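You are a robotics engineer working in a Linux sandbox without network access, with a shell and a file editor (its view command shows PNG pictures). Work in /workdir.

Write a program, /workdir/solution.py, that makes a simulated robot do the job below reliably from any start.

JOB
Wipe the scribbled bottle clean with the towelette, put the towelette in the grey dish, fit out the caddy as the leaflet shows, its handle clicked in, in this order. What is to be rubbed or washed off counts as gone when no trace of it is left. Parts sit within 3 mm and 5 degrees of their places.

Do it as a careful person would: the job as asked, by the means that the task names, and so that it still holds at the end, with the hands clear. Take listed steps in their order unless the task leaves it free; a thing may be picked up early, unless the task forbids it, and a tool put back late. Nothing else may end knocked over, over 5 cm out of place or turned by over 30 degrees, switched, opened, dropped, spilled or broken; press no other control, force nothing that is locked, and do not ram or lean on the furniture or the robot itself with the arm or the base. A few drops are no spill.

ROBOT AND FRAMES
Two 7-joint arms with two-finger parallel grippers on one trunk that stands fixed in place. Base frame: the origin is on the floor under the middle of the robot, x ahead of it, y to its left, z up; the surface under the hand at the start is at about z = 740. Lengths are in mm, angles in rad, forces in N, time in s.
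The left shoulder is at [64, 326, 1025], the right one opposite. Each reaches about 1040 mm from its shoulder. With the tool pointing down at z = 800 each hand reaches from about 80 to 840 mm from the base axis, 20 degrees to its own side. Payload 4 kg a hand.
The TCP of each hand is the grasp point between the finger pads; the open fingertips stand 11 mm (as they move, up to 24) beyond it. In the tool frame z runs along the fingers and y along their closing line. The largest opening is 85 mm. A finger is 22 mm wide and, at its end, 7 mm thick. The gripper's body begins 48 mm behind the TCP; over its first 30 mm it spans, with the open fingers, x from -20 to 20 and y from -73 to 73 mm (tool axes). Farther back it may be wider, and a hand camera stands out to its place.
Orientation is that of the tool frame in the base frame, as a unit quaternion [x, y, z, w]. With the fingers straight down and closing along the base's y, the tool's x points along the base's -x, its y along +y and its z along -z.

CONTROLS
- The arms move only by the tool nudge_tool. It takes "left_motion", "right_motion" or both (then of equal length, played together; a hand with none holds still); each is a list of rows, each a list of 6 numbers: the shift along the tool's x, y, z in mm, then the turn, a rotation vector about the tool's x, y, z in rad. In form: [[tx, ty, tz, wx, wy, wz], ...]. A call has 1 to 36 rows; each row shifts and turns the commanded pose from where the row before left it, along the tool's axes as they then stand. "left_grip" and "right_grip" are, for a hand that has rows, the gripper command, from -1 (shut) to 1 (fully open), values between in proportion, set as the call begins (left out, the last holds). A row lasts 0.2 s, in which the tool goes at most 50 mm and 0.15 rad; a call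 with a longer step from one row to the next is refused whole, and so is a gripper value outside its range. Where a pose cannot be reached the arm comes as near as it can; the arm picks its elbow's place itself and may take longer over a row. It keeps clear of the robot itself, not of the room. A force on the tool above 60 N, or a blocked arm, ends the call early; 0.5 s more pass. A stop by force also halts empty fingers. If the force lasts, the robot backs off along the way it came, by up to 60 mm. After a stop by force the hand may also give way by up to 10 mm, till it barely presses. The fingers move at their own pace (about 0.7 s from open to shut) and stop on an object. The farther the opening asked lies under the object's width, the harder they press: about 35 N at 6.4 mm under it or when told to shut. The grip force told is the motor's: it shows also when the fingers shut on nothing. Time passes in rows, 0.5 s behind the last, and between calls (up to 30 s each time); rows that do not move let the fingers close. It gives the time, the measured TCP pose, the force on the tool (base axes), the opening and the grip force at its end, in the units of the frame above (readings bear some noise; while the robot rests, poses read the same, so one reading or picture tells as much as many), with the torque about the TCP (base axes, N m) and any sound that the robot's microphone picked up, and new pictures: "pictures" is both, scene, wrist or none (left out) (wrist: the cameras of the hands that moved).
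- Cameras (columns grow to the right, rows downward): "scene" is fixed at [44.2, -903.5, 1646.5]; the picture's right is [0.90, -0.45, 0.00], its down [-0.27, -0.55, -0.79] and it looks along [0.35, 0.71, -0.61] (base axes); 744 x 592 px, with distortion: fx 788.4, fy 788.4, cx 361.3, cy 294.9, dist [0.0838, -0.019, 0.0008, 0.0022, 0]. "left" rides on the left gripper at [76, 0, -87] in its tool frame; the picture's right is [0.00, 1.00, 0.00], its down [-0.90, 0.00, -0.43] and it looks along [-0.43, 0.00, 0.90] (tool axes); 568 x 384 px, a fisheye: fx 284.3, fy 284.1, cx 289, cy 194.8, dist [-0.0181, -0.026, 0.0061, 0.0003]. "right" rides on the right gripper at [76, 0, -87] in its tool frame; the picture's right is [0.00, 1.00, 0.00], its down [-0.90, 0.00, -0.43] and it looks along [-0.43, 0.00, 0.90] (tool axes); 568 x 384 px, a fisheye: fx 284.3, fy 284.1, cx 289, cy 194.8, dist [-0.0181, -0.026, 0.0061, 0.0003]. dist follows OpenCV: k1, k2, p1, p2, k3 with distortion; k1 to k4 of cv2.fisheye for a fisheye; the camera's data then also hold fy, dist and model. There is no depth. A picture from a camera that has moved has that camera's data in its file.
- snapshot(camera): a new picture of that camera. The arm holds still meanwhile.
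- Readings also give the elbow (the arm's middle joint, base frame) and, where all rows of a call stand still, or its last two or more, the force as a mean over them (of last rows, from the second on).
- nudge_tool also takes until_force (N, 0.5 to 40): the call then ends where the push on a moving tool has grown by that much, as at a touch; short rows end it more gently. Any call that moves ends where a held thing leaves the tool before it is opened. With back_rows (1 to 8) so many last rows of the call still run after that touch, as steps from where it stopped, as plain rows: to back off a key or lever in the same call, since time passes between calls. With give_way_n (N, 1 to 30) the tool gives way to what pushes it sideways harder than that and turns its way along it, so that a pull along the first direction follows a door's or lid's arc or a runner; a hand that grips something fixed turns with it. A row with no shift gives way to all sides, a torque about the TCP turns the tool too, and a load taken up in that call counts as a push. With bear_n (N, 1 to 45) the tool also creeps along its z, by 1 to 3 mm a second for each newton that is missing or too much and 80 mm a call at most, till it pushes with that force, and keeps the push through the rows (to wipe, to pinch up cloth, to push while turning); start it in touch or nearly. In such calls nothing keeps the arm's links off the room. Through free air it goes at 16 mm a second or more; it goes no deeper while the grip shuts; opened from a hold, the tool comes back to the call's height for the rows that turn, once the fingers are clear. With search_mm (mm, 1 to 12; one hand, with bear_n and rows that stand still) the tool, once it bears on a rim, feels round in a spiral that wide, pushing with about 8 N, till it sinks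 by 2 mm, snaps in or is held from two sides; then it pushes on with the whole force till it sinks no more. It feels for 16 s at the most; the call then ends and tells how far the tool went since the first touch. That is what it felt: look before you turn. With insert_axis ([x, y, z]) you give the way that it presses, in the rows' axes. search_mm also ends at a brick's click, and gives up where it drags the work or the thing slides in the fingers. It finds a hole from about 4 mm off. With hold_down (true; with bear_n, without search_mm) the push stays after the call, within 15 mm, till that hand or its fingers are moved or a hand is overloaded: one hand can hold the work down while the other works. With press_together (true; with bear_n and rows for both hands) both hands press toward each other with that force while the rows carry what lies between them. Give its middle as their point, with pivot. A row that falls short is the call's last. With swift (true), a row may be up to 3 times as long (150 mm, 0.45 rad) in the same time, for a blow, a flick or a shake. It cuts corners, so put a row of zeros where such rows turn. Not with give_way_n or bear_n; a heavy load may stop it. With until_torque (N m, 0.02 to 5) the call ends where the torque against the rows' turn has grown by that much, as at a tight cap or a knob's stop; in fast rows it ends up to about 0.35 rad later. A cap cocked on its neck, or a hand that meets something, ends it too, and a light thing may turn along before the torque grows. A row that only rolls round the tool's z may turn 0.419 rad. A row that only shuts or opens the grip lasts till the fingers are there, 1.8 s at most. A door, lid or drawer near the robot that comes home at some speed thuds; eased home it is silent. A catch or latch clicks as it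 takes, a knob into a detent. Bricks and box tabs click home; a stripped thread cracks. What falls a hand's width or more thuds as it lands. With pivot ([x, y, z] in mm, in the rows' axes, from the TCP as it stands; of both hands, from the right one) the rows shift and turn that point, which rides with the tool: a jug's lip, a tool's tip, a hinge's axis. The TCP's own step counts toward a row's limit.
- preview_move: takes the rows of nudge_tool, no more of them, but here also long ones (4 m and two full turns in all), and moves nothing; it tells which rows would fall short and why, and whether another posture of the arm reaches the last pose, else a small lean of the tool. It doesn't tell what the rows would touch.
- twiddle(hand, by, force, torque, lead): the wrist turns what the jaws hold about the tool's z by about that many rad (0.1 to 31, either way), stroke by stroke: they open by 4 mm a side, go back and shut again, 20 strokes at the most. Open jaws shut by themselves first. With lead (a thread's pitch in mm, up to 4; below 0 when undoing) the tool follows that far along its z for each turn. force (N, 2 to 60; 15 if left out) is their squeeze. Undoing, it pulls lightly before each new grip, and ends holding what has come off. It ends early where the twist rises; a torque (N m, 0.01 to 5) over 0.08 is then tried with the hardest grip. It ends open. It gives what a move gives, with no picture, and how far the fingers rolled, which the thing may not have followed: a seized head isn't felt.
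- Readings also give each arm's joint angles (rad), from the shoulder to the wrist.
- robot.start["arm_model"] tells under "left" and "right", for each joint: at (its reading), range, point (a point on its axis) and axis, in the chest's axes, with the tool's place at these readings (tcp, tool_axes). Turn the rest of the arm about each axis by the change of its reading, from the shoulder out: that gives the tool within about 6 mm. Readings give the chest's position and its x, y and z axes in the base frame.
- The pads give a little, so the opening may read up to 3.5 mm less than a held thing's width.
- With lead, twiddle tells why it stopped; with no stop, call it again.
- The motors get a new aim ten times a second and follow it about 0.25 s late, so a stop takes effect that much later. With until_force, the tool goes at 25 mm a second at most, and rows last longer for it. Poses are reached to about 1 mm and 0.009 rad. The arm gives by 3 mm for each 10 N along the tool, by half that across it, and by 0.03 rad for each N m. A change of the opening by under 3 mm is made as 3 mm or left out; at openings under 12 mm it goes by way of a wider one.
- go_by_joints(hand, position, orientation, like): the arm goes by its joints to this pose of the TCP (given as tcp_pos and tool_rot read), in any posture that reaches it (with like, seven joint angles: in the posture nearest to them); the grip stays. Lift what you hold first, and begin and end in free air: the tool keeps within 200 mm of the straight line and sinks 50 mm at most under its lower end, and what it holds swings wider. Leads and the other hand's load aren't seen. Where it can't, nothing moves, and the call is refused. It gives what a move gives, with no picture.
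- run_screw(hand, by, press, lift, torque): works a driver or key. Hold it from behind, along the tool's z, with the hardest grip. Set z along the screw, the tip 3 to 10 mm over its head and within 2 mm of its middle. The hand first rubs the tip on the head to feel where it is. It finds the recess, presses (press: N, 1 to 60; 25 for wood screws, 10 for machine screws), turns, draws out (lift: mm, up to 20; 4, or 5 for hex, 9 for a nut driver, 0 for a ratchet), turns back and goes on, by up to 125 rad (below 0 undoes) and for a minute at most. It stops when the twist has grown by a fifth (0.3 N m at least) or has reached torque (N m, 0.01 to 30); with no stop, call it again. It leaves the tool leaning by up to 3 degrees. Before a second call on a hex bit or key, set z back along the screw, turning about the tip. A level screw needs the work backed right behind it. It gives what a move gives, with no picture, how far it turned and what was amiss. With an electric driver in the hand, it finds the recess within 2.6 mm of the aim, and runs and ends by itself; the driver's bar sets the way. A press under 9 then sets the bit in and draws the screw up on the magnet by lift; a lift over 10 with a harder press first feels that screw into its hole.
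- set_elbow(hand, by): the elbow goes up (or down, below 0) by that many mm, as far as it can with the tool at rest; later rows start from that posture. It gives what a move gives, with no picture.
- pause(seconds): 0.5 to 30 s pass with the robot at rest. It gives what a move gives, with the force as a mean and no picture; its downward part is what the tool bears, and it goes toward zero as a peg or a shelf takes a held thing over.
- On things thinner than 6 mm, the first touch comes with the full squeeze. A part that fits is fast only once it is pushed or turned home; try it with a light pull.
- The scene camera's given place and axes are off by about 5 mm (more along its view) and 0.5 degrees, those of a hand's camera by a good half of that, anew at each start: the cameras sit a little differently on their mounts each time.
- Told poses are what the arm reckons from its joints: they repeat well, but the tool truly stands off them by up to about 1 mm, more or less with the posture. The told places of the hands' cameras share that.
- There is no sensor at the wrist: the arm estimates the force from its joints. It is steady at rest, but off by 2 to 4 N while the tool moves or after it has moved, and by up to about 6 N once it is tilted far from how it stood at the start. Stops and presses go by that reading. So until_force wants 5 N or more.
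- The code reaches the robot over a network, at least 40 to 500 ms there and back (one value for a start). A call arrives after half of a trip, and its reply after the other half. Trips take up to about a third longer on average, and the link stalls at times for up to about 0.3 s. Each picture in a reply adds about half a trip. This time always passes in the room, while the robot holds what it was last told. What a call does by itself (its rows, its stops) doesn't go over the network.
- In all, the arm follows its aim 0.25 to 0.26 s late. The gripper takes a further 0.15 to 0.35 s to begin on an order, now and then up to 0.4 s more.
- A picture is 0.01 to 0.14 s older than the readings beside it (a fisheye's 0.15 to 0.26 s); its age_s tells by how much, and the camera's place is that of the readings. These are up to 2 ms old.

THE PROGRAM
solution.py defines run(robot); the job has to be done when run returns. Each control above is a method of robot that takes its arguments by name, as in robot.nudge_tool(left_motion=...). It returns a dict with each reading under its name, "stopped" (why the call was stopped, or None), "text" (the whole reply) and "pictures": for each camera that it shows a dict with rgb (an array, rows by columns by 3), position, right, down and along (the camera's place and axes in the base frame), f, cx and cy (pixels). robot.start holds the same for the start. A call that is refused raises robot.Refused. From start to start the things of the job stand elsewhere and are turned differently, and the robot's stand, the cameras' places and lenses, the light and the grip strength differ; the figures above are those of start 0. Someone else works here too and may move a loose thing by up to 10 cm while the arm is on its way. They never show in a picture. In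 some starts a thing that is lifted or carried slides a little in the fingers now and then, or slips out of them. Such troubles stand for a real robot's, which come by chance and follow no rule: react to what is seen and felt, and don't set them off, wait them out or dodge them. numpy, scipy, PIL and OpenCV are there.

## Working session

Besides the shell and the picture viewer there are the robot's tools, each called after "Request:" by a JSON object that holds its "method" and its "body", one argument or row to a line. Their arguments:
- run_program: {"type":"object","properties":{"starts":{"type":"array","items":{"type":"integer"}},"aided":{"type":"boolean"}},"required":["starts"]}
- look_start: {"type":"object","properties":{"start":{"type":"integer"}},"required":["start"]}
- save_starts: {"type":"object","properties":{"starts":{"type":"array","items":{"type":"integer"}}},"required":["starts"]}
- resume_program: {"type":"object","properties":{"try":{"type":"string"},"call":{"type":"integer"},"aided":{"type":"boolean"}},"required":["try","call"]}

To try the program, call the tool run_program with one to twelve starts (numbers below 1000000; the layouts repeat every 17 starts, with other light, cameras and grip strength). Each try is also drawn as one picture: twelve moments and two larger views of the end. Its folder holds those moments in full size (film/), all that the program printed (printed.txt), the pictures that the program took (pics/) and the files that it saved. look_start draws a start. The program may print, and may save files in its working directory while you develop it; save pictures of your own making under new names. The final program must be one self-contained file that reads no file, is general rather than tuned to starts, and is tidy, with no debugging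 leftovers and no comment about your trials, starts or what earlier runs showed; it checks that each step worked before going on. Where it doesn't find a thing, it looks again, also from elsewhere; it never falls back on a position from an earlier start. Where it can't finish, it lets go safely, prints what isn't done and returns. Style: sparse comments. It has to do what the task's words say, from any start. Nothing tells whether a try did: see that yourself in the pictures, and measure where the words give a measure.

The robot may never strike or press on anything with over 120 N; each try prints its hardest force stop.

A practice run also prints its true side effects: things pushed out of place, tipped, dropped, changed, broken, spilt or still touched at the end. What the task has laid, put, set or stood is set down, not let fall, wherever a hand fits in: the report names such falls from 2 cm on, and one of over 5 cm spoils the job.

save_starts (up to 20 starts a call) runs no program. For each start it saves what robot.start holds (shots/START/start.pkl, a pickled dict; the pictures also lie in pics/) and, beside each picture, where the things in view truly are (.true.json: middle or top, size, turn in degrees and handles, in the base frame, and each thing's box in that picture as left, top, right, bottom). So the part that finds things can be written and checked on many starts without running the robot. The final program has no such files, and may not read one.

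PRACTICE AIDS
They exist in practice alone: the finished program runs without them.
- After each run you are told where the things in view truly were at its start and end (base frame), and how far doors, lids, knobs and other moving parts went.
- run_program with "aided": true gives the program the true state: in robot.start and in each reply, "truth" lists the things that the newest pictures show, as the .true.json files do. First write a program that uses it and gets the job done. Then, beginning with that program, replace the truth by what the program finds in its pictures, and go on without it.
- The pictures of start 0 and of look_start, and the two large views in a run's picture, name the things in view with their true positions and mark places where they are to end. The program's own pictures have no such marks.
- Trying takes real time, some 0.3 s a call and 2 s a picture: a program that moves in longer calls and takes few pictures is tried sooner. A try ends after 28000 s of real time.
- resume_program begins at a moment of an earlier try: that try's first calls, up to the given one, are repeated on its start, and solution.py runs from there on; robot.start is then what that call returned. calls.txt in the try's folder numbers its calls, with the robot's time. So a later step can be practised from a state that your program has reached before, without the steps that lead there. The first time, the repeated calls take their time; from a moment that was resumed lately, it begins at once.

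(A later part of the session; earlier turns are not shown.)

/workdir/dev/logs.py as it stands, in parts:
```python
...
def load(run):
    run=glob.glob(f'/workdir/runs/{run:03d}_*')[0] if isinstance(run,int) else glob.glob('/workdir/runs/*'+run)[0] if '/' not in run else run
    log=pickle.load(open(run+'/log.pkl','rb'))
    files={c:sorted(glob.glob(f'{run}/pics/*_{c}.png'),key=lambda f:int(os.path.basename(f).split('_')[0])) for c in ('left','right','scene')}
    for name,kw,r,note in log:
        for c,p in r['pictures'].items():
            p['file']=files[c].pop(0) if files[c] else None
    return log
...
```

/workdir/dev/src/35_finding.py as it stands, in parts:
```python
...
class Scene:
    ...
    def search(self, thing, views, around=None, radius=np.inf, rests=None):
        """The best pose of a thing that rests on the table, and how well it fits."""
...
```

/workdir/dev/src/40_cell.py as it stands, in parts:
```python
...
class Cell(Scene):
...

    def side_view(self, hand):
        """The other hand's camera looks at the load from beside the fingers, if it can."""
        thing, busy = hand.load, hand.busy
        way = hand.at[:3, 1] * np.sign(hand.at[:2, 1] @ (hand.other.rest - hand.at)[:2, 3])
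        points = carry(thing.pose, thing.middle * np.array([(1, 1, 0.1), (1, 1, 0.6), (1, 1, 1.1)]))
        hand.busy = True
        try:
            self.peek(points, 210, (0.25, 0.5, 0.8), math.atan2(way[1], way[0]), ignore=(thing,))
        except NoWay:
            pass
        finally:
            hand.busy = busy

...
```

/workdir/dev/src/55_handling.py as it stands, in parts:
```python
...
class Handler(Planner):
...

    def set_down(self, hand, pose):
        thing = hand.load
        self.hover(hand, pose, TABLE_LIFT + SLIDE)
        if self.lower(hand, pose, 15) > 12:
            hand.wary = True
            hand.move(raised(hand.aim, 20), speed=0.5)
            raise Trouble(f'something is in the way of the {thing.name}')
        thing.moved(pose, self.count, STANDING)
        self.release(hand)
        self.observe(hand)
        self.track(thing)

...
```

Request:
{"method": "run_program", "body": {
  "starts": [0,1,2,3,4,5,6,7],
  "aided": true
}}

```text
start 0: the program ran to its end; ended at 820 s after 450 calls; force stops 0; side effects: none; picture: runs/014_start0/film.png
truly, at the start (base frame, mm): towelette middle [353.0, 119.0, 745.0], its own corners [[294.0, 192.0, 740.0], [287.0, 63.0, 741.0], [411.0, 51.0, 742.0], [419.0, 187.0, 740.0]], 92% lying open; scribbled bottle middle [676.0, 154.0, 806.0], turned -114.0 degrees; grey dish top [363.0, 390.0, 743.0], turned -90.0 degrees; toiletry caddy middle [552.0, 113.0, 775.0], turned -87.0 degrees; long divider middle [600.0, 413.0, 783.0], turned -82.0 degrees; short divider middle [521.0, 402.0, 783.0], turned -82.0 degrees; short divider middle [561.0, 407.0, 783.0], turned -82.0 degrees; bath foam bottle middle [361.0, -162.0, 803.0], turned 156.0 degrees; hair oil bottle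 middle [583.0, -138.0, 804.0], turned 59.0 degrees; talc shaker middle [360.0, 5.0, 797.0], turned 10.0 degrees; hand cream tube middle [515.0, -319.0, 800.0], turned 124.0 degrees; deodorant stick middle [333.0, -277.0, 796.0], turned 79.0 degrees; carrying handle middle [640.0, 419.0, 815.0], turned -82.0 degrees; grey dish middle [363.0, 390.0, 751.0], turned -90.0 degrees; divider stand middle [581.0, 410.0, 752.0], turned -82.0 degrees
truly, at the end (base frame, mm): towelette middle [353.0, 119.0, 745.0], its own corners [[294.0, 192.0, 740.0], [287.0, 63.0, 741.0], [411.0, 51.0, 742.0], [419.0, 187.0, 740.0]], 92% lying open; scribbled bottle middle [585.0, 191.0, 810.0], turned 92.0 degrees; grey dish top [363.0, 390.0, 743.0], turned -90.0 degrees; toiletry caddy middle [554.0, 113.0, 775.0], turned -87.0 degrees; long divider middle [554.0, 113.0, 782.0], turned -87.0 degrees; short divider middle [553.0, 151.0, 782.0], turned 3.0 degrees; short divider middle [556.0, 75.0, 782.0], turned 3.0 degrees; bath foam bottle middle [594.0, 39.0, 807.0], turned -88.0 degrees; hair oil bottle middle [589.0, 115.0, 808.0], turned -87.0 degrees; talc shaker middle [523.0, 35.0, 801.0], turned -111.0 degrees; hand cream tube middle [515.0, 185.0, 804.0], turned -87.0 degrees; deodorant stick middle [519.0, 110.0, 800.0], turned -89.0 degrees; carrying handle middle [554.0, 113.0, 862.0], turned 93.0 degrees; grey dish middle [363.0, 390.0, 751.0], turned -90.0 degrees; orange miniature middle [537.0, -620.0, 779.0], turned -90.0 degrees; divider stand middle [581.0, 410.0, 752.0], turned -82.0 degrees
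real 1541 cpu 25 [448] let_go 
 [448] recover

start 1: the program ran to its end; ended at 1078 s after 560 calls; force stops 0; side effects: cd stick is still touched; picture: runs/014_start1/film.png
truly, at the start (base frame, mm): towelette middle [453.0, -31.0, 745.0], its own corners [[394.0, 42.0, 740.0], [387.0, -87.0, 741.0], [511.0, -99.0, 742.0], [519.0, 37.0, 740.0]], 92% lying open; scribbled bottle middle [683.0, -266.0, 806.0], turned -81.0 degrees; grey dish top [463.0, 240.0, 743.0], turned -90.0 degrees; toiletry caddy middle [632.0, -86.0, 775.0], turned 92.0 degrees; long divider middle [729.0, 291.0, 783.0], turned -87.0 degrees; short divider middle [649.0, 288.0, 783.0], turned -87.0 degrees; short divider middle [689.0, 289.0, 783.0], turned -87.0 degrees; bath foam bottle middle [481.0, -308.0, 803.0], turned 176.0 degrees; hair oil bottle middle [529.0, -436.0, 804.0], turned -5.0 degrees; talc shaker middle [568.0, -288.0, 797.0], turned -157.0 degrees; hand cream tube middle [755.0, -272.0, 800.0], turned -102.0 degrees; deodorant stick middle [598.0, -412.0, 796.0], turned -81.0 degrees; carrying handle middle [769.0, 293.0, 815.0], turned -87.0 degrees; grey dish middle [463.0, 240.0, 751.0], turned -90.0 degrees
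truly, at the end (base frame, mm): towelette middle [453.0, -31.0, 745.0], its own corners [[394.0, 42.0, 740.0], [387.0, -87.0, 741.0], [511.0, -99.0, 742.0], [519.0, 37.0, 740.0]], 92% lying open; scribbled bottle middle [667.0, -11.0, 810.0], turned -90.0 degrees; grey dish top [463.0, 240.0, 743.0], turned -90.0 degrees; toiletry caddy middle [633.0, -87.0, 775.0], turned 91.0 degrees; long divider middle [633.0, -87.0, 782.0], turned -89.0 degrees; short divider middle [633.0, -49.0, 782.0], turned 1.0 degrees; short divider middle [634.0, -125.0, 782.0], turned -179.0 degrees; bath foam bottle middle [670.0, -163.0, 807.0], turned 91.0 degrees; hair oil bottle middle [669.0, -87.0, 808.0], turned -91.0 degrees; talc shaker middle [599.0, -163.0, 801.0], turned -17.0 degrees; hand cream tube middle [597.0, -11.0, 804.0], turned -88.0 degrees; deodorant stick middle [598.0, -88.0, 800.0], turned -84.0 degrees; carrying handle middle [769.0, 293.0, 815.0], turned -87.0 degrees; leaflet middle [931.0, -92.0, 873.0], turned -91.0 degrees; rack post middle [568.0, 632.0, 795.0], turned 90.0 degrees; corner cap middle [510.0, 632.0, 764.0], turned 90.0 degrees
real 1933 cpu 27                                ^^^^^^^^^^^^^^^^^^^^^^^^^^^^^^^^^^^
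SystemError: dev call limit

start 2: the program ran to its end; ended at 692 s after 323 calls; force stops 0; side effects: none; picture: runs/014_start2/film.png
truly, at the start (base frame, mm): towelette middle [503.0, 119.0, 745.0], its own corners [[444.0, 192.0, 740.0], [437.0, 63.0, 741.0], [561.0, 51.0, 742.0], [569.0, 187.0, 740.0]], 92% lying open; scribbled bottle middle [451.0, -115.0, 806.0], turned -25.0 degrees; grey dish top [513.0, 390.0, 743.0], turned -90.0 degrees; toiletry caddy middle [661.0, 93.0, 775.0], turned -84.0 degrees; long divider middle [734.0, 441.0, 783.0], turned -81.0 degrees; short divider middle [656.0, 427.0, 783.0], turned -81.0 degrees; short divider middle [695.0, 434.0, 783.0], turned -81.0 degrees; bath foam bottle middle [608.0, -145.0, 803.0], turned -140.0 degrees; hair oil bottle middle [476.0, -14.0, 804.0], turned -84.0 degrees; talc shaker middle [751.0, -164.0, 797.0], turned -62.0 degrees; hand cream tube middle [716.0, -89.0, 800.0], turned 22.0 degrees; deodorant stick middle [605.0, -340.0, 796.0], turned -56.0 degrees; carrying handle middle [774.0, 447.0, 815.0], turned -81.0 degrees; grey dish middle [513.0, 390.0, 751.0], turned -90.0 degrees
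truly, at the end (base frame, mm): towelette middle [503.0, 119.0, 745.0], its own corners [[444.0, 192.0, 740.0], [437.0, 63.0, 741.0], [561.0, 51.0, 742.0], [569.0, 187.0, 740.0]], 92% lying open; scribbled bottle middle [687.0, 173.0, 810.0], turned -84.0 degrees; grey dish top [513.0, 390.0, 743.0], turned -90.0 degrees; toiletry caddy middle [661.0, 94.0, 775.0], turned -84.0 degrees; long divider middle [661.0, 94.0, 782.0], turned -84.0 degrees; short divider middle [656.0, 132.0, 782.0], turned 6.0 degrees; short divider middle [665.0, 56.0, 782.0], turned 6.0 degrees; bath foam bottle middle [703.0, 22.0, 807.0], turned -83.0 degrees; hair oil bottle middle [694.0, 97.0, 808.0], turned -83.0 degrees; talc shaker middle [634.0, 13.0, 801.0], turned -47.0 degrees; hand cream tube middle [618.0, 167.0, 804.0], turned -84.0 degrees; deodorant stick middle [626.0, 90.0, 800.0], turned -87.0 degrees; carrying handle middle [661.0, 94.0, 862.0], turned -84.0 degrees; grey dish middle [513.0, 390.0, 751.0], turned -90.0 degrees; soap saucer middle [546.0, -630.0, 751.0], turned -86.0 degrees; guest soap middle [478.0, -715.0, 753.0], turned -98.0 degrees
real 1305 cpu 22 [321] let_go 
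 [321] recover

start 3: the program ran to its end; ended at 1069 s after 560 calls; force stops 0; side effects: none; picture: runs/014_start3/film.png
truly, at the start (base frame, mm): towelette middle [403.0, 119.0, 745.0], its own corners [[344.0, 192.0, 740.0], [337.0, 63.0, 741.0], [461.0, 51.0, 742.0], [469.0, 187.0, 740.0]], 92% lying open; scribbled bottle middle [406.0, -214.0, 806.0], turned 111.0 degrees; grey dish top [413.0, 390.0, 743.0], turned -90.0 degrees; toiletry caddy middle [579.0, 87.0, 775.0], turned 91.0 degrees; long divider middle [678.0, 415.0, 783.0], turned -101.0 degrees; short divider middle [599.0, 430.0, 783.0], turned -101.0 degrees; short divider middle [638.0, 422.0, 783.0], turned -101.0 degrees; bath foam bottle middle [714.0, -71.0, 803.0], turned 42.0 degrees; hair oil bottle middle [406.0, -61.0, 804.0], turned -62.0 degrees; talc shaker middle [676.0, -181.0, 797.0], turned 7.0 degrees; hand cream tube middle [592.0, -156.0, 800.0], turned -85.0 degrees; deodorant stick middle [532.0, -89.0, 796.0], turned 13.0 degrees; carrying handle middle [717.0, 407.0, 815.0], turned -101.0 degrees; grey dish middle [413.0, 390.0, 751.0], turned -90.0 degrees; leaflet middle [861.0, 24.0, 873.0], turned -90.0 degrees
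truly, at the end (base frame, mm): towelette middle [403.0, 119.0, 745.0], its own corners [[344.0, 192.0, 740.0], [337.0, 63.0, 741.0], [461.0, 51.0, 742.0], [469.0, 187.0, 740.0]], 92% lying open; scribbled bottle middle [614.0, 165.0, 810.0], turned 89.0 degrees; grey dish top [413.0, 390.0, 743.0], turned -90.0 degrees; toiletry caddy middle [580.0, 87.0, 775.0], turned 90.0 degrees; long divider middle [580.0, 87.0, 782.0], turned -90.0 degrees; short divider middle [580.0, 125.0, 782.0], turned 0.0 degrees; short divider middle [580.0, 49.0, 782.0], turned 0.0 degrees; bath foam bottle middle [612.0, 11.0, 807.0], turned 93.0 degrees; hair oil bottle middle [614.0, 87.0, 808.0], turned -88.0 degrees; talc shaker middle [545.0, 12.0, 801.0], turned 76.0 degrees; hand cream tube middle [544.0, 163.0, 804.0], turned -91.0 degrees; deodorant stick middle [545.0, 85.0, 800.0], turned -89.0 degrees; carrying handle middle [717.0, 407.0, 815.0], turned -101.0 degrees; leaflet middle [861.0, 24.0, 873.0], turned -90.0 degrees; soap saucer middle [446.0, -630.0, 751.0], turned -86.0 degrees; orange miniature middle [587.0, -620.0, 779.0], turned -90.0 degrees
real 1908 cpu 27                                ^^^^^^^^^^^^^^^^^^^^^^^^^^^^^^^^^^^
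SystemError: dev call limit

start 4: the program ran to its end; ended at 727 s after 393 calls; force stops 0; side effects: none; picture: runs/014_start4/film.png
truly, at the start (base frame, mm): towelette middle [503.0, 69.0, 745.0], its own corners [[444.0, 142.0, 740.0], [437.0, 13.0, 741.0], [561.0, 1.0, 742.0], [569.0, 137.0, 740.0]], 92% lying open; scribbled bottle middle [581.0, -408.0, 806.0], turned 141.0 degrees; grey dish top [513.0, 340.0, 743.0], turned -90.0 degrees; toiletry caddy middle [587.0, -141.0, 775.0], turned -173.0 degrees; long divider middle [770.0, 391.0, 783.0], turned -73.0 degrees; short divider middle [693.0, 367.0, 783.0], turned -73.0 degrees; short divider middle [732.0, 379.0, 783.0], turned -73.0 degrees; bath foam bottle middle [470.0, -327.0, 803.0], turned -7.0 degrees; hair oil bottle middle [691.0, 47.0, 804.0], turned -99.0 degrees; talc shaker middle [759.0, 142.0, 797.0], turned -92.0 degrees; hand cream tube middle [833.0, 73.0, 800.0], turned -38.0 degrees; deodorant stick middle [546.0, -281.0, 796.0], turned 14.0 degrees; carrying handle middle [808.0, 403.0, 815.0], turned -73.0 degrees; grey dish middle [513.0, 340.0, 751.0], turned -90.0 degrees
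truly, at the end (base frame, mm): towelette middle [503.0, 69.0, 745.0], its own corners [[444.0, 142.0, 740.0], [437.0, 13.0, 741.0], [561.0, 1.0, 742.0], [569.0, 137.0, 740.0]], 92% lying open; scribbled bottle middle [673.0, -170.0, 810.0], turned -175.0 degrees; grey dish top [513.0, 340.0, 743.0], turned -90.0 degrees; toiletry caddy middle [592.0, -144.0, 775.0], turned -173.0 degrees; long divider middle [592.0, -144.0, 782.0], turned -173.0 degrees; short divider middle [630.0, -140.0, 782.0], turned -83.0 degrees; short divider middle [554.0, -149.0, 782.0], turned -83.0 degrees; bath foam bottle middle [521.0, -188.0, 807.0], turned 7.0 degrees; hair oil bottle middle [597.0, -181.0, 808.0], turned -174.0 degrees; talc shaker middle [513.0, -120.0, 801.0], turned -163.0 degrees; hand cream tube middle [662.0, -99.0, 804.0], turned 5.0 degrees; deodorant stick middle [587.0, -108.0, 800.0], turned 5.0 degrees; carrying handle middle [592.0, -144.0, 862.0], turned -173.0 degrees; grey dish middle [513.0, 340.0, 751.0], turned -90.0 degrees; soap saucer middle [546.0, -680.0, 751.0], turned -86.0 degrees; guest soap middle [478.0, -765.0, 753.0], turned -98.0 degrees
real 1394 cpu 24 [391] let_go 
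 [391] recover

start 5: the program ran to its end; ended at 821 s after 452 calls; force stops 0; side effects: none; picture: runs/014_start5/film.png
truly, at the start (base frame, mm): towelette middle [403.0, 119.0, 745.0], its own corners [[344.0, 192.0, 740.0], [337.0, 63.0, 741.0], [461.0, 51.0, 742.0], [469.0, 187.0, 740.0]], 92% lying open; scribbled bottle middle [391.0, -4.0, 806.0], turned -172.0 degrees; grey dish top [413.0, 390.0, 743.0], turned -90.0 degrees; toiletry caddy middle [553.0, 110.0, 775.0], turned -88.0 degrees; long divider middle [675.0, 417.0, 783.0], turned -106.0 degrees; short divider middle [598.0, 439.0, 783.0], turned -106.0 degrees; short divider middle [636.0, 428.0, 783.0], turned -106.0 degrees; bath foam bottle middle [492.0, -353.0, 803.0], turned -165.0 degrees; hair oil bottle middle [596.0, -87.0, 804.0], turned -102.0 degrees; talc shaker middle [697.0, -86.0, 797.0], turned 7.0 degrees; hand cream tube middle [607.0, -268.0, 800.0], turned -154.0 degrees; deodorant stick middle [419.0, -182.0, 796.0], turned -137.0 degrees; carrying handle middle [713.0, 406.0, 815.0], turned -106.0 degrees; grey dish middle [413.0, 390.0, 751.0], turned -90.0 degrees; divider stand middle [655.0, 423.0, 752.0], turned -106.0 degrees
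truly, at the end (base frame, mm): towelette middle [403.0, 119.0, 745.0], its own corners [[344.0, 192.0, 740.0], [337.0, 63.0, 741.0], [461.0, 51.0, 742.0], [469.0, 187.0, 740.0]], 92% lying open; scribbled bottle middle [587.0, 187.0, 810.0], turned 92.0 degrees; grey dish top [413.0, 390.0, 743.0], turned -90.0 degrees; toiletry caddy middle [553.0, 111.0, 775.0], turned -88.0 degrees; long divider middle [553.0, 111.0, 782.0], turned -88.0 degrees; short divider middle [551.0, 149.0, 782.0], turned 2.0 degrees; short divider middle [554.0, 73.0, 782.0], turned 1.0 degrees; bath foam bottle middle [589.0, 35.0, 807.0], turned 93.0 degrees; hair oil bottle middle [588.0, 111.0, 808.0], turned -88.0 degrees; talc shaker middle [519.0, 33.0, 801.0], turned 117.0 degrees; hand cream tube middle [516.0, 185.0, 804.0], turned 93.0 degrees; deodorant stick middle [515.0, 109.0, 800.0], turned 91.0 degrees; carrying handle middle [553.0, 111.0, 862.0], turned -88.0 degrees; grey dish middle [413.0, 390.0, 751.0], turned -90.0 degrees; soap saucer middle [446.0, -630.0, 751.0], turned -86.0 degrees; orange miniature middle [587.0, -620.0, 779.0], turned -90.0 degrees
real 1566 cpu 25 [449] let_go 
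 [449] recover

start 6: the program ran to its end; ended at 852 s after 427 calls; force stops 0; side effects: none; picture: runs/014_start6/film.png
truly, at the start (base frame, mm): towelette middle [353.0, 69.0, 745.0], its own corners [[294.0, 142.0, 740.0], [287.0, 13.0, 741.0], [411.0, 1.0, 742.0], [419.0, 137.0, 740.0]], 92% lying open; scribbled bottle middle [388.0, -182.0, 806.0], turned -6.0 degrees; grey dish top [363.0, 340.0, 743.0], turned -90.0 degrees; toiletry caddy middle [575.0, 53.0, 775.0], turned -98.0 degrees; long divider middle [592.0, 359.0, 783.0], turned -82.0 degrees; short divider middle [513.0, 348.0, 783.0], turned -82.0 degrees; short divider middle [552.0, 354.0, 783.0], turned -82.0 degrees; bath foam bottle middle [425.0, -381.0, 803.0], turned -44.0 degrees; hair oil bottle middle [614.0, -195.0, 804.0], turned -40.0 degrees; talc shaker middle [329.0, -74.0, 797.0], turned -144.0 degrees; hand cream tube middle [590.0, -321.0, 800.0], turned 75.0 degrees; deodorant stick middle [466.0, -209.0, 796.0], turned 58.0 degrees; carrying handle middle [631.0, 365.0, 815.0], turned -82.0 degrees; grey dish middle [363.0, 340.0, 751.0], turned -90.0 degrees; divider stand middle [572.0, 356.0, 752.0], turned -82.0 degrees
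truly, at the end (base frame, mm): towelette middle [353.0, 69.0, 745.0], its own corners [[294.0, 142.0, 740.0], [287.0, 13.0, 741.0], [411.0, 1.0, 742.0], [419.0, 137.0, 740.0]], 92% lying open; scribbled bottle middle [622.0, 123.0, 810.0], turned -99.0 degrees; grey dish top [363.0, 340.0, 743.0], turned -90.0 degrees; toiletry caddy middle [578.0, 53.0, 775.0], turned -98.0 degrees; long divider middle [578.0, 53.0, 782.0], turned -98.0 degrees; short divider middle [583.0, 91.0, 782.0], turned -8.0 degrees; short divider middle [573.0, 16.0, 782.0], turned -8.0 degrees; bath foam bottle middle [603.0, -27.0, 807.0], turned -96.0 degrees; hair oil bottle middle [611.0, 49.0, 808.0], turned -96.0 degrees; talc shaker middle [532.0, -18.0, 801.0], turned 38.0 degrees; hand cream tube middle [554.0, 134.0, 804.0], turned 81.0 degrees; deodorant stick middle [542.0, 58.0, 800.0], turned -100.0 degrees; carrying handle middle [578.0, 53.0, 862.0], turned -98.0 degrees; grey dish middle [363.0, 340.0, 751.0], turned -90.0 degrees; divider stand middle [572.0, 356.0, 752.0], turned -82.0 degrees; orange miniature middle [537.0, -670.0, 779.0], turned -90.0 degrees
real 1583 cpu 25 [425] let_go 
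 [425] recover

start 7: the program ran to its end; ended at 798 s after 465 calls; force stops 0; side effects: none; picture: runs/014_start7/film.png
truly, at the start (base frame, mm): towelette middle [353.0, 169.0, 745.0], its own corners [[294.0, 242.0, 740.0], [287.0, 113.0, 741.0], [411.0, 101.0, 742.0], [419.0, 237.0, 740.0]], 92% lying open; scribbled bottle middle [380.0, -57.0, 806.0], turned -171.0 degrees; grey dish top [363.0, 440.0, 743.0], turned -90.0 degrees; toiletry caddy middle [513.0, 102.0, 775.0], turned -96.0 degrees; long divider middle [622.0, 458.0, 783.0], turned -94.0 degrees; short divider middle [542.0, 464.0, 783.0], turned -94.0 degrees; short divider middle [582.0, 461.0, 783.0], turned -94.0 degrees; bath foam bottle middle [343.0, -139.0, 803.0], turned -28.0 degrees; hair oil bottle middle [531.0, -80.0, 804.0], turned -8.0 degrees; talc shaker middle [651.0, -64.0, 797.0], turned 149.0 degrees; hand cream tube middle [462.0, -80.0, 800.0], turned 7.0 degrees; deodorant stick middle [308.0, -227.0, 796.0], turned 91.0 degrees; carrying handle middle [662.0, 455.0, 815.0], turned -94.0 degrees; divider stand middle [602.0, 460.0, 752.0], turned -94.0 degrees; grey dish middle [363.0, 440.0, 751.0], turned -90.0 degrees; rack post middle [526.0, 832.0, 795.0], turned 90.0 degrees
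truly, at the end (base frame, mm): towelette middle [353.0, 169.0, 745.0], its own corners [[294.0, 242.0, 740.0], [287.0, 113.0, 741.0], [411.0, 101.0, 742.0], [419.0, 237.0, 740.0]], 92% lying open; scribbled bottle middle [561.0, 176.0, 810.0], turned 82.0 degrees; grey dish top [363.0, 440.0, 743.0], turned -90.0 degrees; toiletry caddy middle [515.0, 103.0, 775.0], turned -97.0 degrees; long divider middle [515.0, 103.0, 782.0], turned -97.0 degrees; short divider middle [520.0, 140.0, 782.0], turned -7.0 degrees; short divider middle [511.0, 65.0, 782.0], turned -7.0 degrees; bath foam bottle middle [541.0, 25.0, 807.0], turned 83.0 degrees; hair oil bottle middle [551.0, 99.0, 808.0], turned -101.0 degrees; talc shaker middle [471.0, 31.0, 801.0], turned -97.0 degrees; hand cream tube middle [488.0, 182.0, 804.0], turned -98.0 degrees; deodorant stick middle [478.0, 107.0, 800.0], turned -97.0 degrees; carrying handle middle [492.0, -157.0, 748.0], turned 120.0 degrees; orange miniature middle [537.0, -570.0, 779.0], turned -90.0 degrees; grey dish middle [363.0, 440.0, 751.0], turned -90.0 degrees; soap saucer middle [396.0, -580.0, 751.0], turned -86.0 degrees
real 1548 cpu 32  [461] unload left
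  [463] doubt handle ->
```

```bash
cd /workdir/dev; cat > rep.py <<'E'
"""rep.py RUNPREFIX : compact report"""
import sys,glob,re,pickle,math,numpy as np
from collections import Counter
SH={'scribbled bottle':'co','hair oil bottle':'oi','bath foam bottle':'fo','hand cream tube':'tu','deodorant stick':'de','talc shaker':'ta'}
for d in sorted(glob.glob(f'/workdir/runs/{sys.argv[1]}*'),key=lambda d:int(d.split('start')[-1])):
    L=open(d+'/out.txt').read().splitlines(); log=pickle.load(open(d+'/log.pkl','rb'))
    takes=Counter(re.search(r'take \w+ (.*) <',l)[1].split()[-1 if 'divider' not in l else 0][:4] for l in L if re.match(r' *\[\d+\] take (left|right)',l))
    print('==',d.split('/')[-1],'calls',len(log),'takes',' '.join(f'{k}{v}' for k,v in takes.items()),'side',sum('side_view' in l for l in L),'rest',sum('set_down' in l for l in L),'pass',sum('pass_on' in l for l in L))
    n=0; ev=[]
    for l in L:
        m=re.match(r' *\[(\d+)\]',l); n=m[1] if m else n
        if re.match(r'Trying|Not done|The job|The hands|\w*Error',l):
            t=re.sub(r'Trying again: (the )?| in row.*hand\)|; the commanded.*','',l)[:100]
            if ev and ev[-1][1]==t: ev[-1][2]+=1
            else: ev.append([n,t,1])
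    for n,t,k in ev: print('  ',n,t,f'x{k}' if k>1 else '')
    T={}
    for e in log:
        for t in e[2].get('truth',[]):
            if 'centre' in t: T[t['name']]=t
    if 'toiletry caddy' in T:
        c=T['toiletry caddy']; a=math.radians(c['yaw']); R=np.array([[math.cos(a),math.sin(a)],[-math.sin(a),math.cos(a)]]); s=''
        for k,v in SH.items():
            p=R@(np.array(T[k]['centre'][:2])-c['centre'][:2]); q=np.array([round(p[0]/76.3)*76.3,math.copysign(35.2,p[1])])
            s+=f" {v} {np.linalg.norm(p-q):.1f}/{(T[k]['yaw']-c['yaw']+90)%180-90:.0f}"
        print('   true misfit',s)
E
python3 rep.py 014
```

```text
== 014_start0 calls 451 takes long1 firs1 seco1 bott3 oil1 foam4 crea1 deod5 talc2 hand1 side 2 rest 0 pass 0
   218 left hand was stopped: stopped: the held thing left the tool 
   424 no camera gets a view of the place 
   443 The job is done. 
   true misfit  co 0.2/-1 oi 0.2/0 fo 0.9/-1 tu 2.4/0 de 1.2/-2 ta 0.2/-24
== 014_start1 calls 561 takes long1 firs1 seco1 bott8 oil1 foam3 crea3 deod6 talc1 side 2 rest 0 pass 0
   490 hand cream is not where it was 
   560 SystemError: dev call limit 
   true misfit  co 0.9/-1 oi 1.0/-2 fo 0.6/0 tu 0.6/1 de 0.4/5 ta 0.9/72
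== 014_start2 calls 324 takes long1 firs1 seco1 bott1 oil1 foam2 crea2 deod3 talc1 hand1 side 1 rest 0 pass 0
   316 The job is done. 
   true misfit  co 1.2/0 oi 2.1/1 fo 1.0/1 tu 0.8/0 de 0.3/-3 ta 1.4/37
== 014_start3 calls 561 takes long1 firs1 seco1 bott3 oil1 foam8 crea3 deod8 talc1 side 2 rest 0 pass 0
   251 left hand was stopped: stopped: the held thing left the tool 
   558 SystemError: dev call limit 
   true misfit  co 2.1/-1 oi 1.2/2 fo 3.2/3 tu 0.9/-1 de 2.0/1 ta 1.3/-14
== 014_start4 calls 394 takes long1 firs1 seco1 bott1 oil1 foam3 crea2 deod6 talc1 hand1 side 4 rest 1 pass 0
   130 right hand was stopped: stopped: the held thing left the tool 
   387 The job is done. 
   true misfit  co 1.0/-2 oi 2.2/-1 fo 0.5/0 tu 1.6/-2 de 1.3/-2 ta 1.9/10
== 014_start5 calls 453 takes long1 firs1 seco1 bott3 oil1 foam2 crea2 deod8 talc1 hand1 side 1 rest 0 pass 0
   445 The job is done. 
   true misfit  co 2.1/0 oi 1.2/0 fo 2.1/1 tu 1.3/1 de 2.9/-1 ta 1.6/25
== 014_start6 calls 428 takes long1 firs1 seco1 bott2 oil1 foam3 crea2 deod4 talc2 hand1 side 2 rest 0 pass 0
   227 right hand was stopped: stopped: the arm was blocked (hand on the other arm) 
   391 no camera gets a view of the place 
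   419 The job is done. 
   true misfit  co 1.6/-1 oi 2.1/2 fo 0.9/2 tu 0.6/-1 de 1.1/-2 ta 0.6/-44
== 014_start7 calls 466 takes long1 firs1 seco1 bott4 oil2 foam1 crea1 deod5 talc2 hand1 side 1 rest 0 pass 0
   402 no camera gets a view of the place x10
   456 Not done: fitting out the caddy (it did not work after many tries). 
   true misfit  co 2.4/-1 oi 1.1/-4 fo 2.1/0 tu 1.7/-1 de 2.1/0 ta 0.6/0
```

```bash
cd /workdir/dev; ls; wc -l src/*; python3 rep.py 014 | head -150
```

```text
aid.py
base.py
build.sh
devlog.py
e1.py
e2.py
e3.py
e4.py
e5.py
e6.py
ed.py
hook.py
lab.py
logs.py
mont.py
nowipe.py
ortho.py
rep.py
showclass.py
src
t
train.py
   153 src/00_geom.py
   340 src/10_motion.py
   236 src/20_things.py
   105 src/22_grasps.py
    31 src/25_palette.py
   155 src/30_vision.py
   352 src/35_finding.py
   344 src/40_cell.py
   240 src/50_plan.py
   198 src/55_handling.py
   265 src/60_wiping.py
   215 src/70_fitting.py
    73 src/80_main.py
  2707 total
== 014_start0 calls 451 takes long1 firs1 seco1 bott3 oil1 foam4 crea1 deod5 talc2 hand1 side 2 rest 0 pass 0
   218 left hand was stopped: stopped: the held thing left the tool 
   424 no camera gets a view of the place 
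   443 The job is done. 
   true misfit  co 0.2/-1 oi 0.2/0 fo 0.9/-1 tu 2.4/0 de 1.2/-2 ta 0.2/-24
== 014_start1 calls 561 takes long1 firs1 seco1 bott8 oil1 foam3 crea3 deod6 talc1 side 2 rest 0 pass 0
   490 hand cream is not where it was 
   560 SystemError: dev call limit 
   true misfit  co 0.9/-1 oi 1.0/-2 fo 0.6/0 tu 0.6/1 de 0.4/5 ta 0.9/72
== 014_start2 calls 324 takes long1 firs1 seco1 bott1 oil1 foam2 crea2 deod3 talc1 hand1 side 1 rest 0 pass 0
   316 The job is done. 
   true misfit  co 1.2/0 oi 2.1/1 fo 1.0/1 tu 0.8/0 de 0.3/-3 ta 1.4/37
== 014_start3 calls 561 takes long1 firs1 seco1 bott3 oil1 foam8 crea3 deod8 talc1 side 2 rest 0 pass 0
   251 left hand was stopped: stopped: the held thing left the tool 
   558 SystemError: dev call limit 
   true misfit  co 2.1/-1 oi 1.2/2 fo 3.2/3 tu 0.9/-1 de 2.0/1 ta 1.3/-14
== 014_start4 calls 394 takes long1 firs1 seco1 bott1 oil1 foam3 crea2 deod6 talc1 hand1 side 4 rest 1 pass 0
   130 right hand was stopped: stopped: the held thing left the tool 
   387 The job is done. 
   true misfit  co 1.0/-2 oi 2.2/-1 fo 0.5/0 tu 1.6/-2 de 1.3/-2 ta 1.9/10
== 014_start5 calls 453 takes long1 firs1 seco1 bott3 oil1 foam2 crea2 deod8 talc1 hand1 side 1 rest 0 pass 0
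   445 The job is done. 
   true misfit  co 2.1/0 oi 1.2/0 fo 2.1/1 tu 1.3/1 de 2.9/-1 ta 1.6/25
== 014_start6 calls 428 takes long1 firs1 seco1 bott2 oil1 foam3 crea2 deod4 talc2 hand1 side 2 rest 0 pass 0
   227 right hand was stopped: stopped: the arm was blocked (hand on the other arm) 
   391 no camera gets a view of the place 
   419 The job is done. 
   true misfit  co 1.6/-1 oi 2.1/2 fo 0.9/2 tu 0.6/-1 de 1.1/-2 ta 0.6/-44
== 014_start7 calls 466 takes long1 firs1 seco1 bott4 oil2 foam1 crea1 deod5 talc2 hand1 side 1 rest 0 pass 0
   402 no camera gets a view of the place x10
   456 Not done: fitting out the caddy (it did not work after many tries). 
   true misfit  co 2.4/-1 oi 1.1/-4 fo 2.1/0 tu 1.7/-1 de 2.1/0 ta 0.6/0
```

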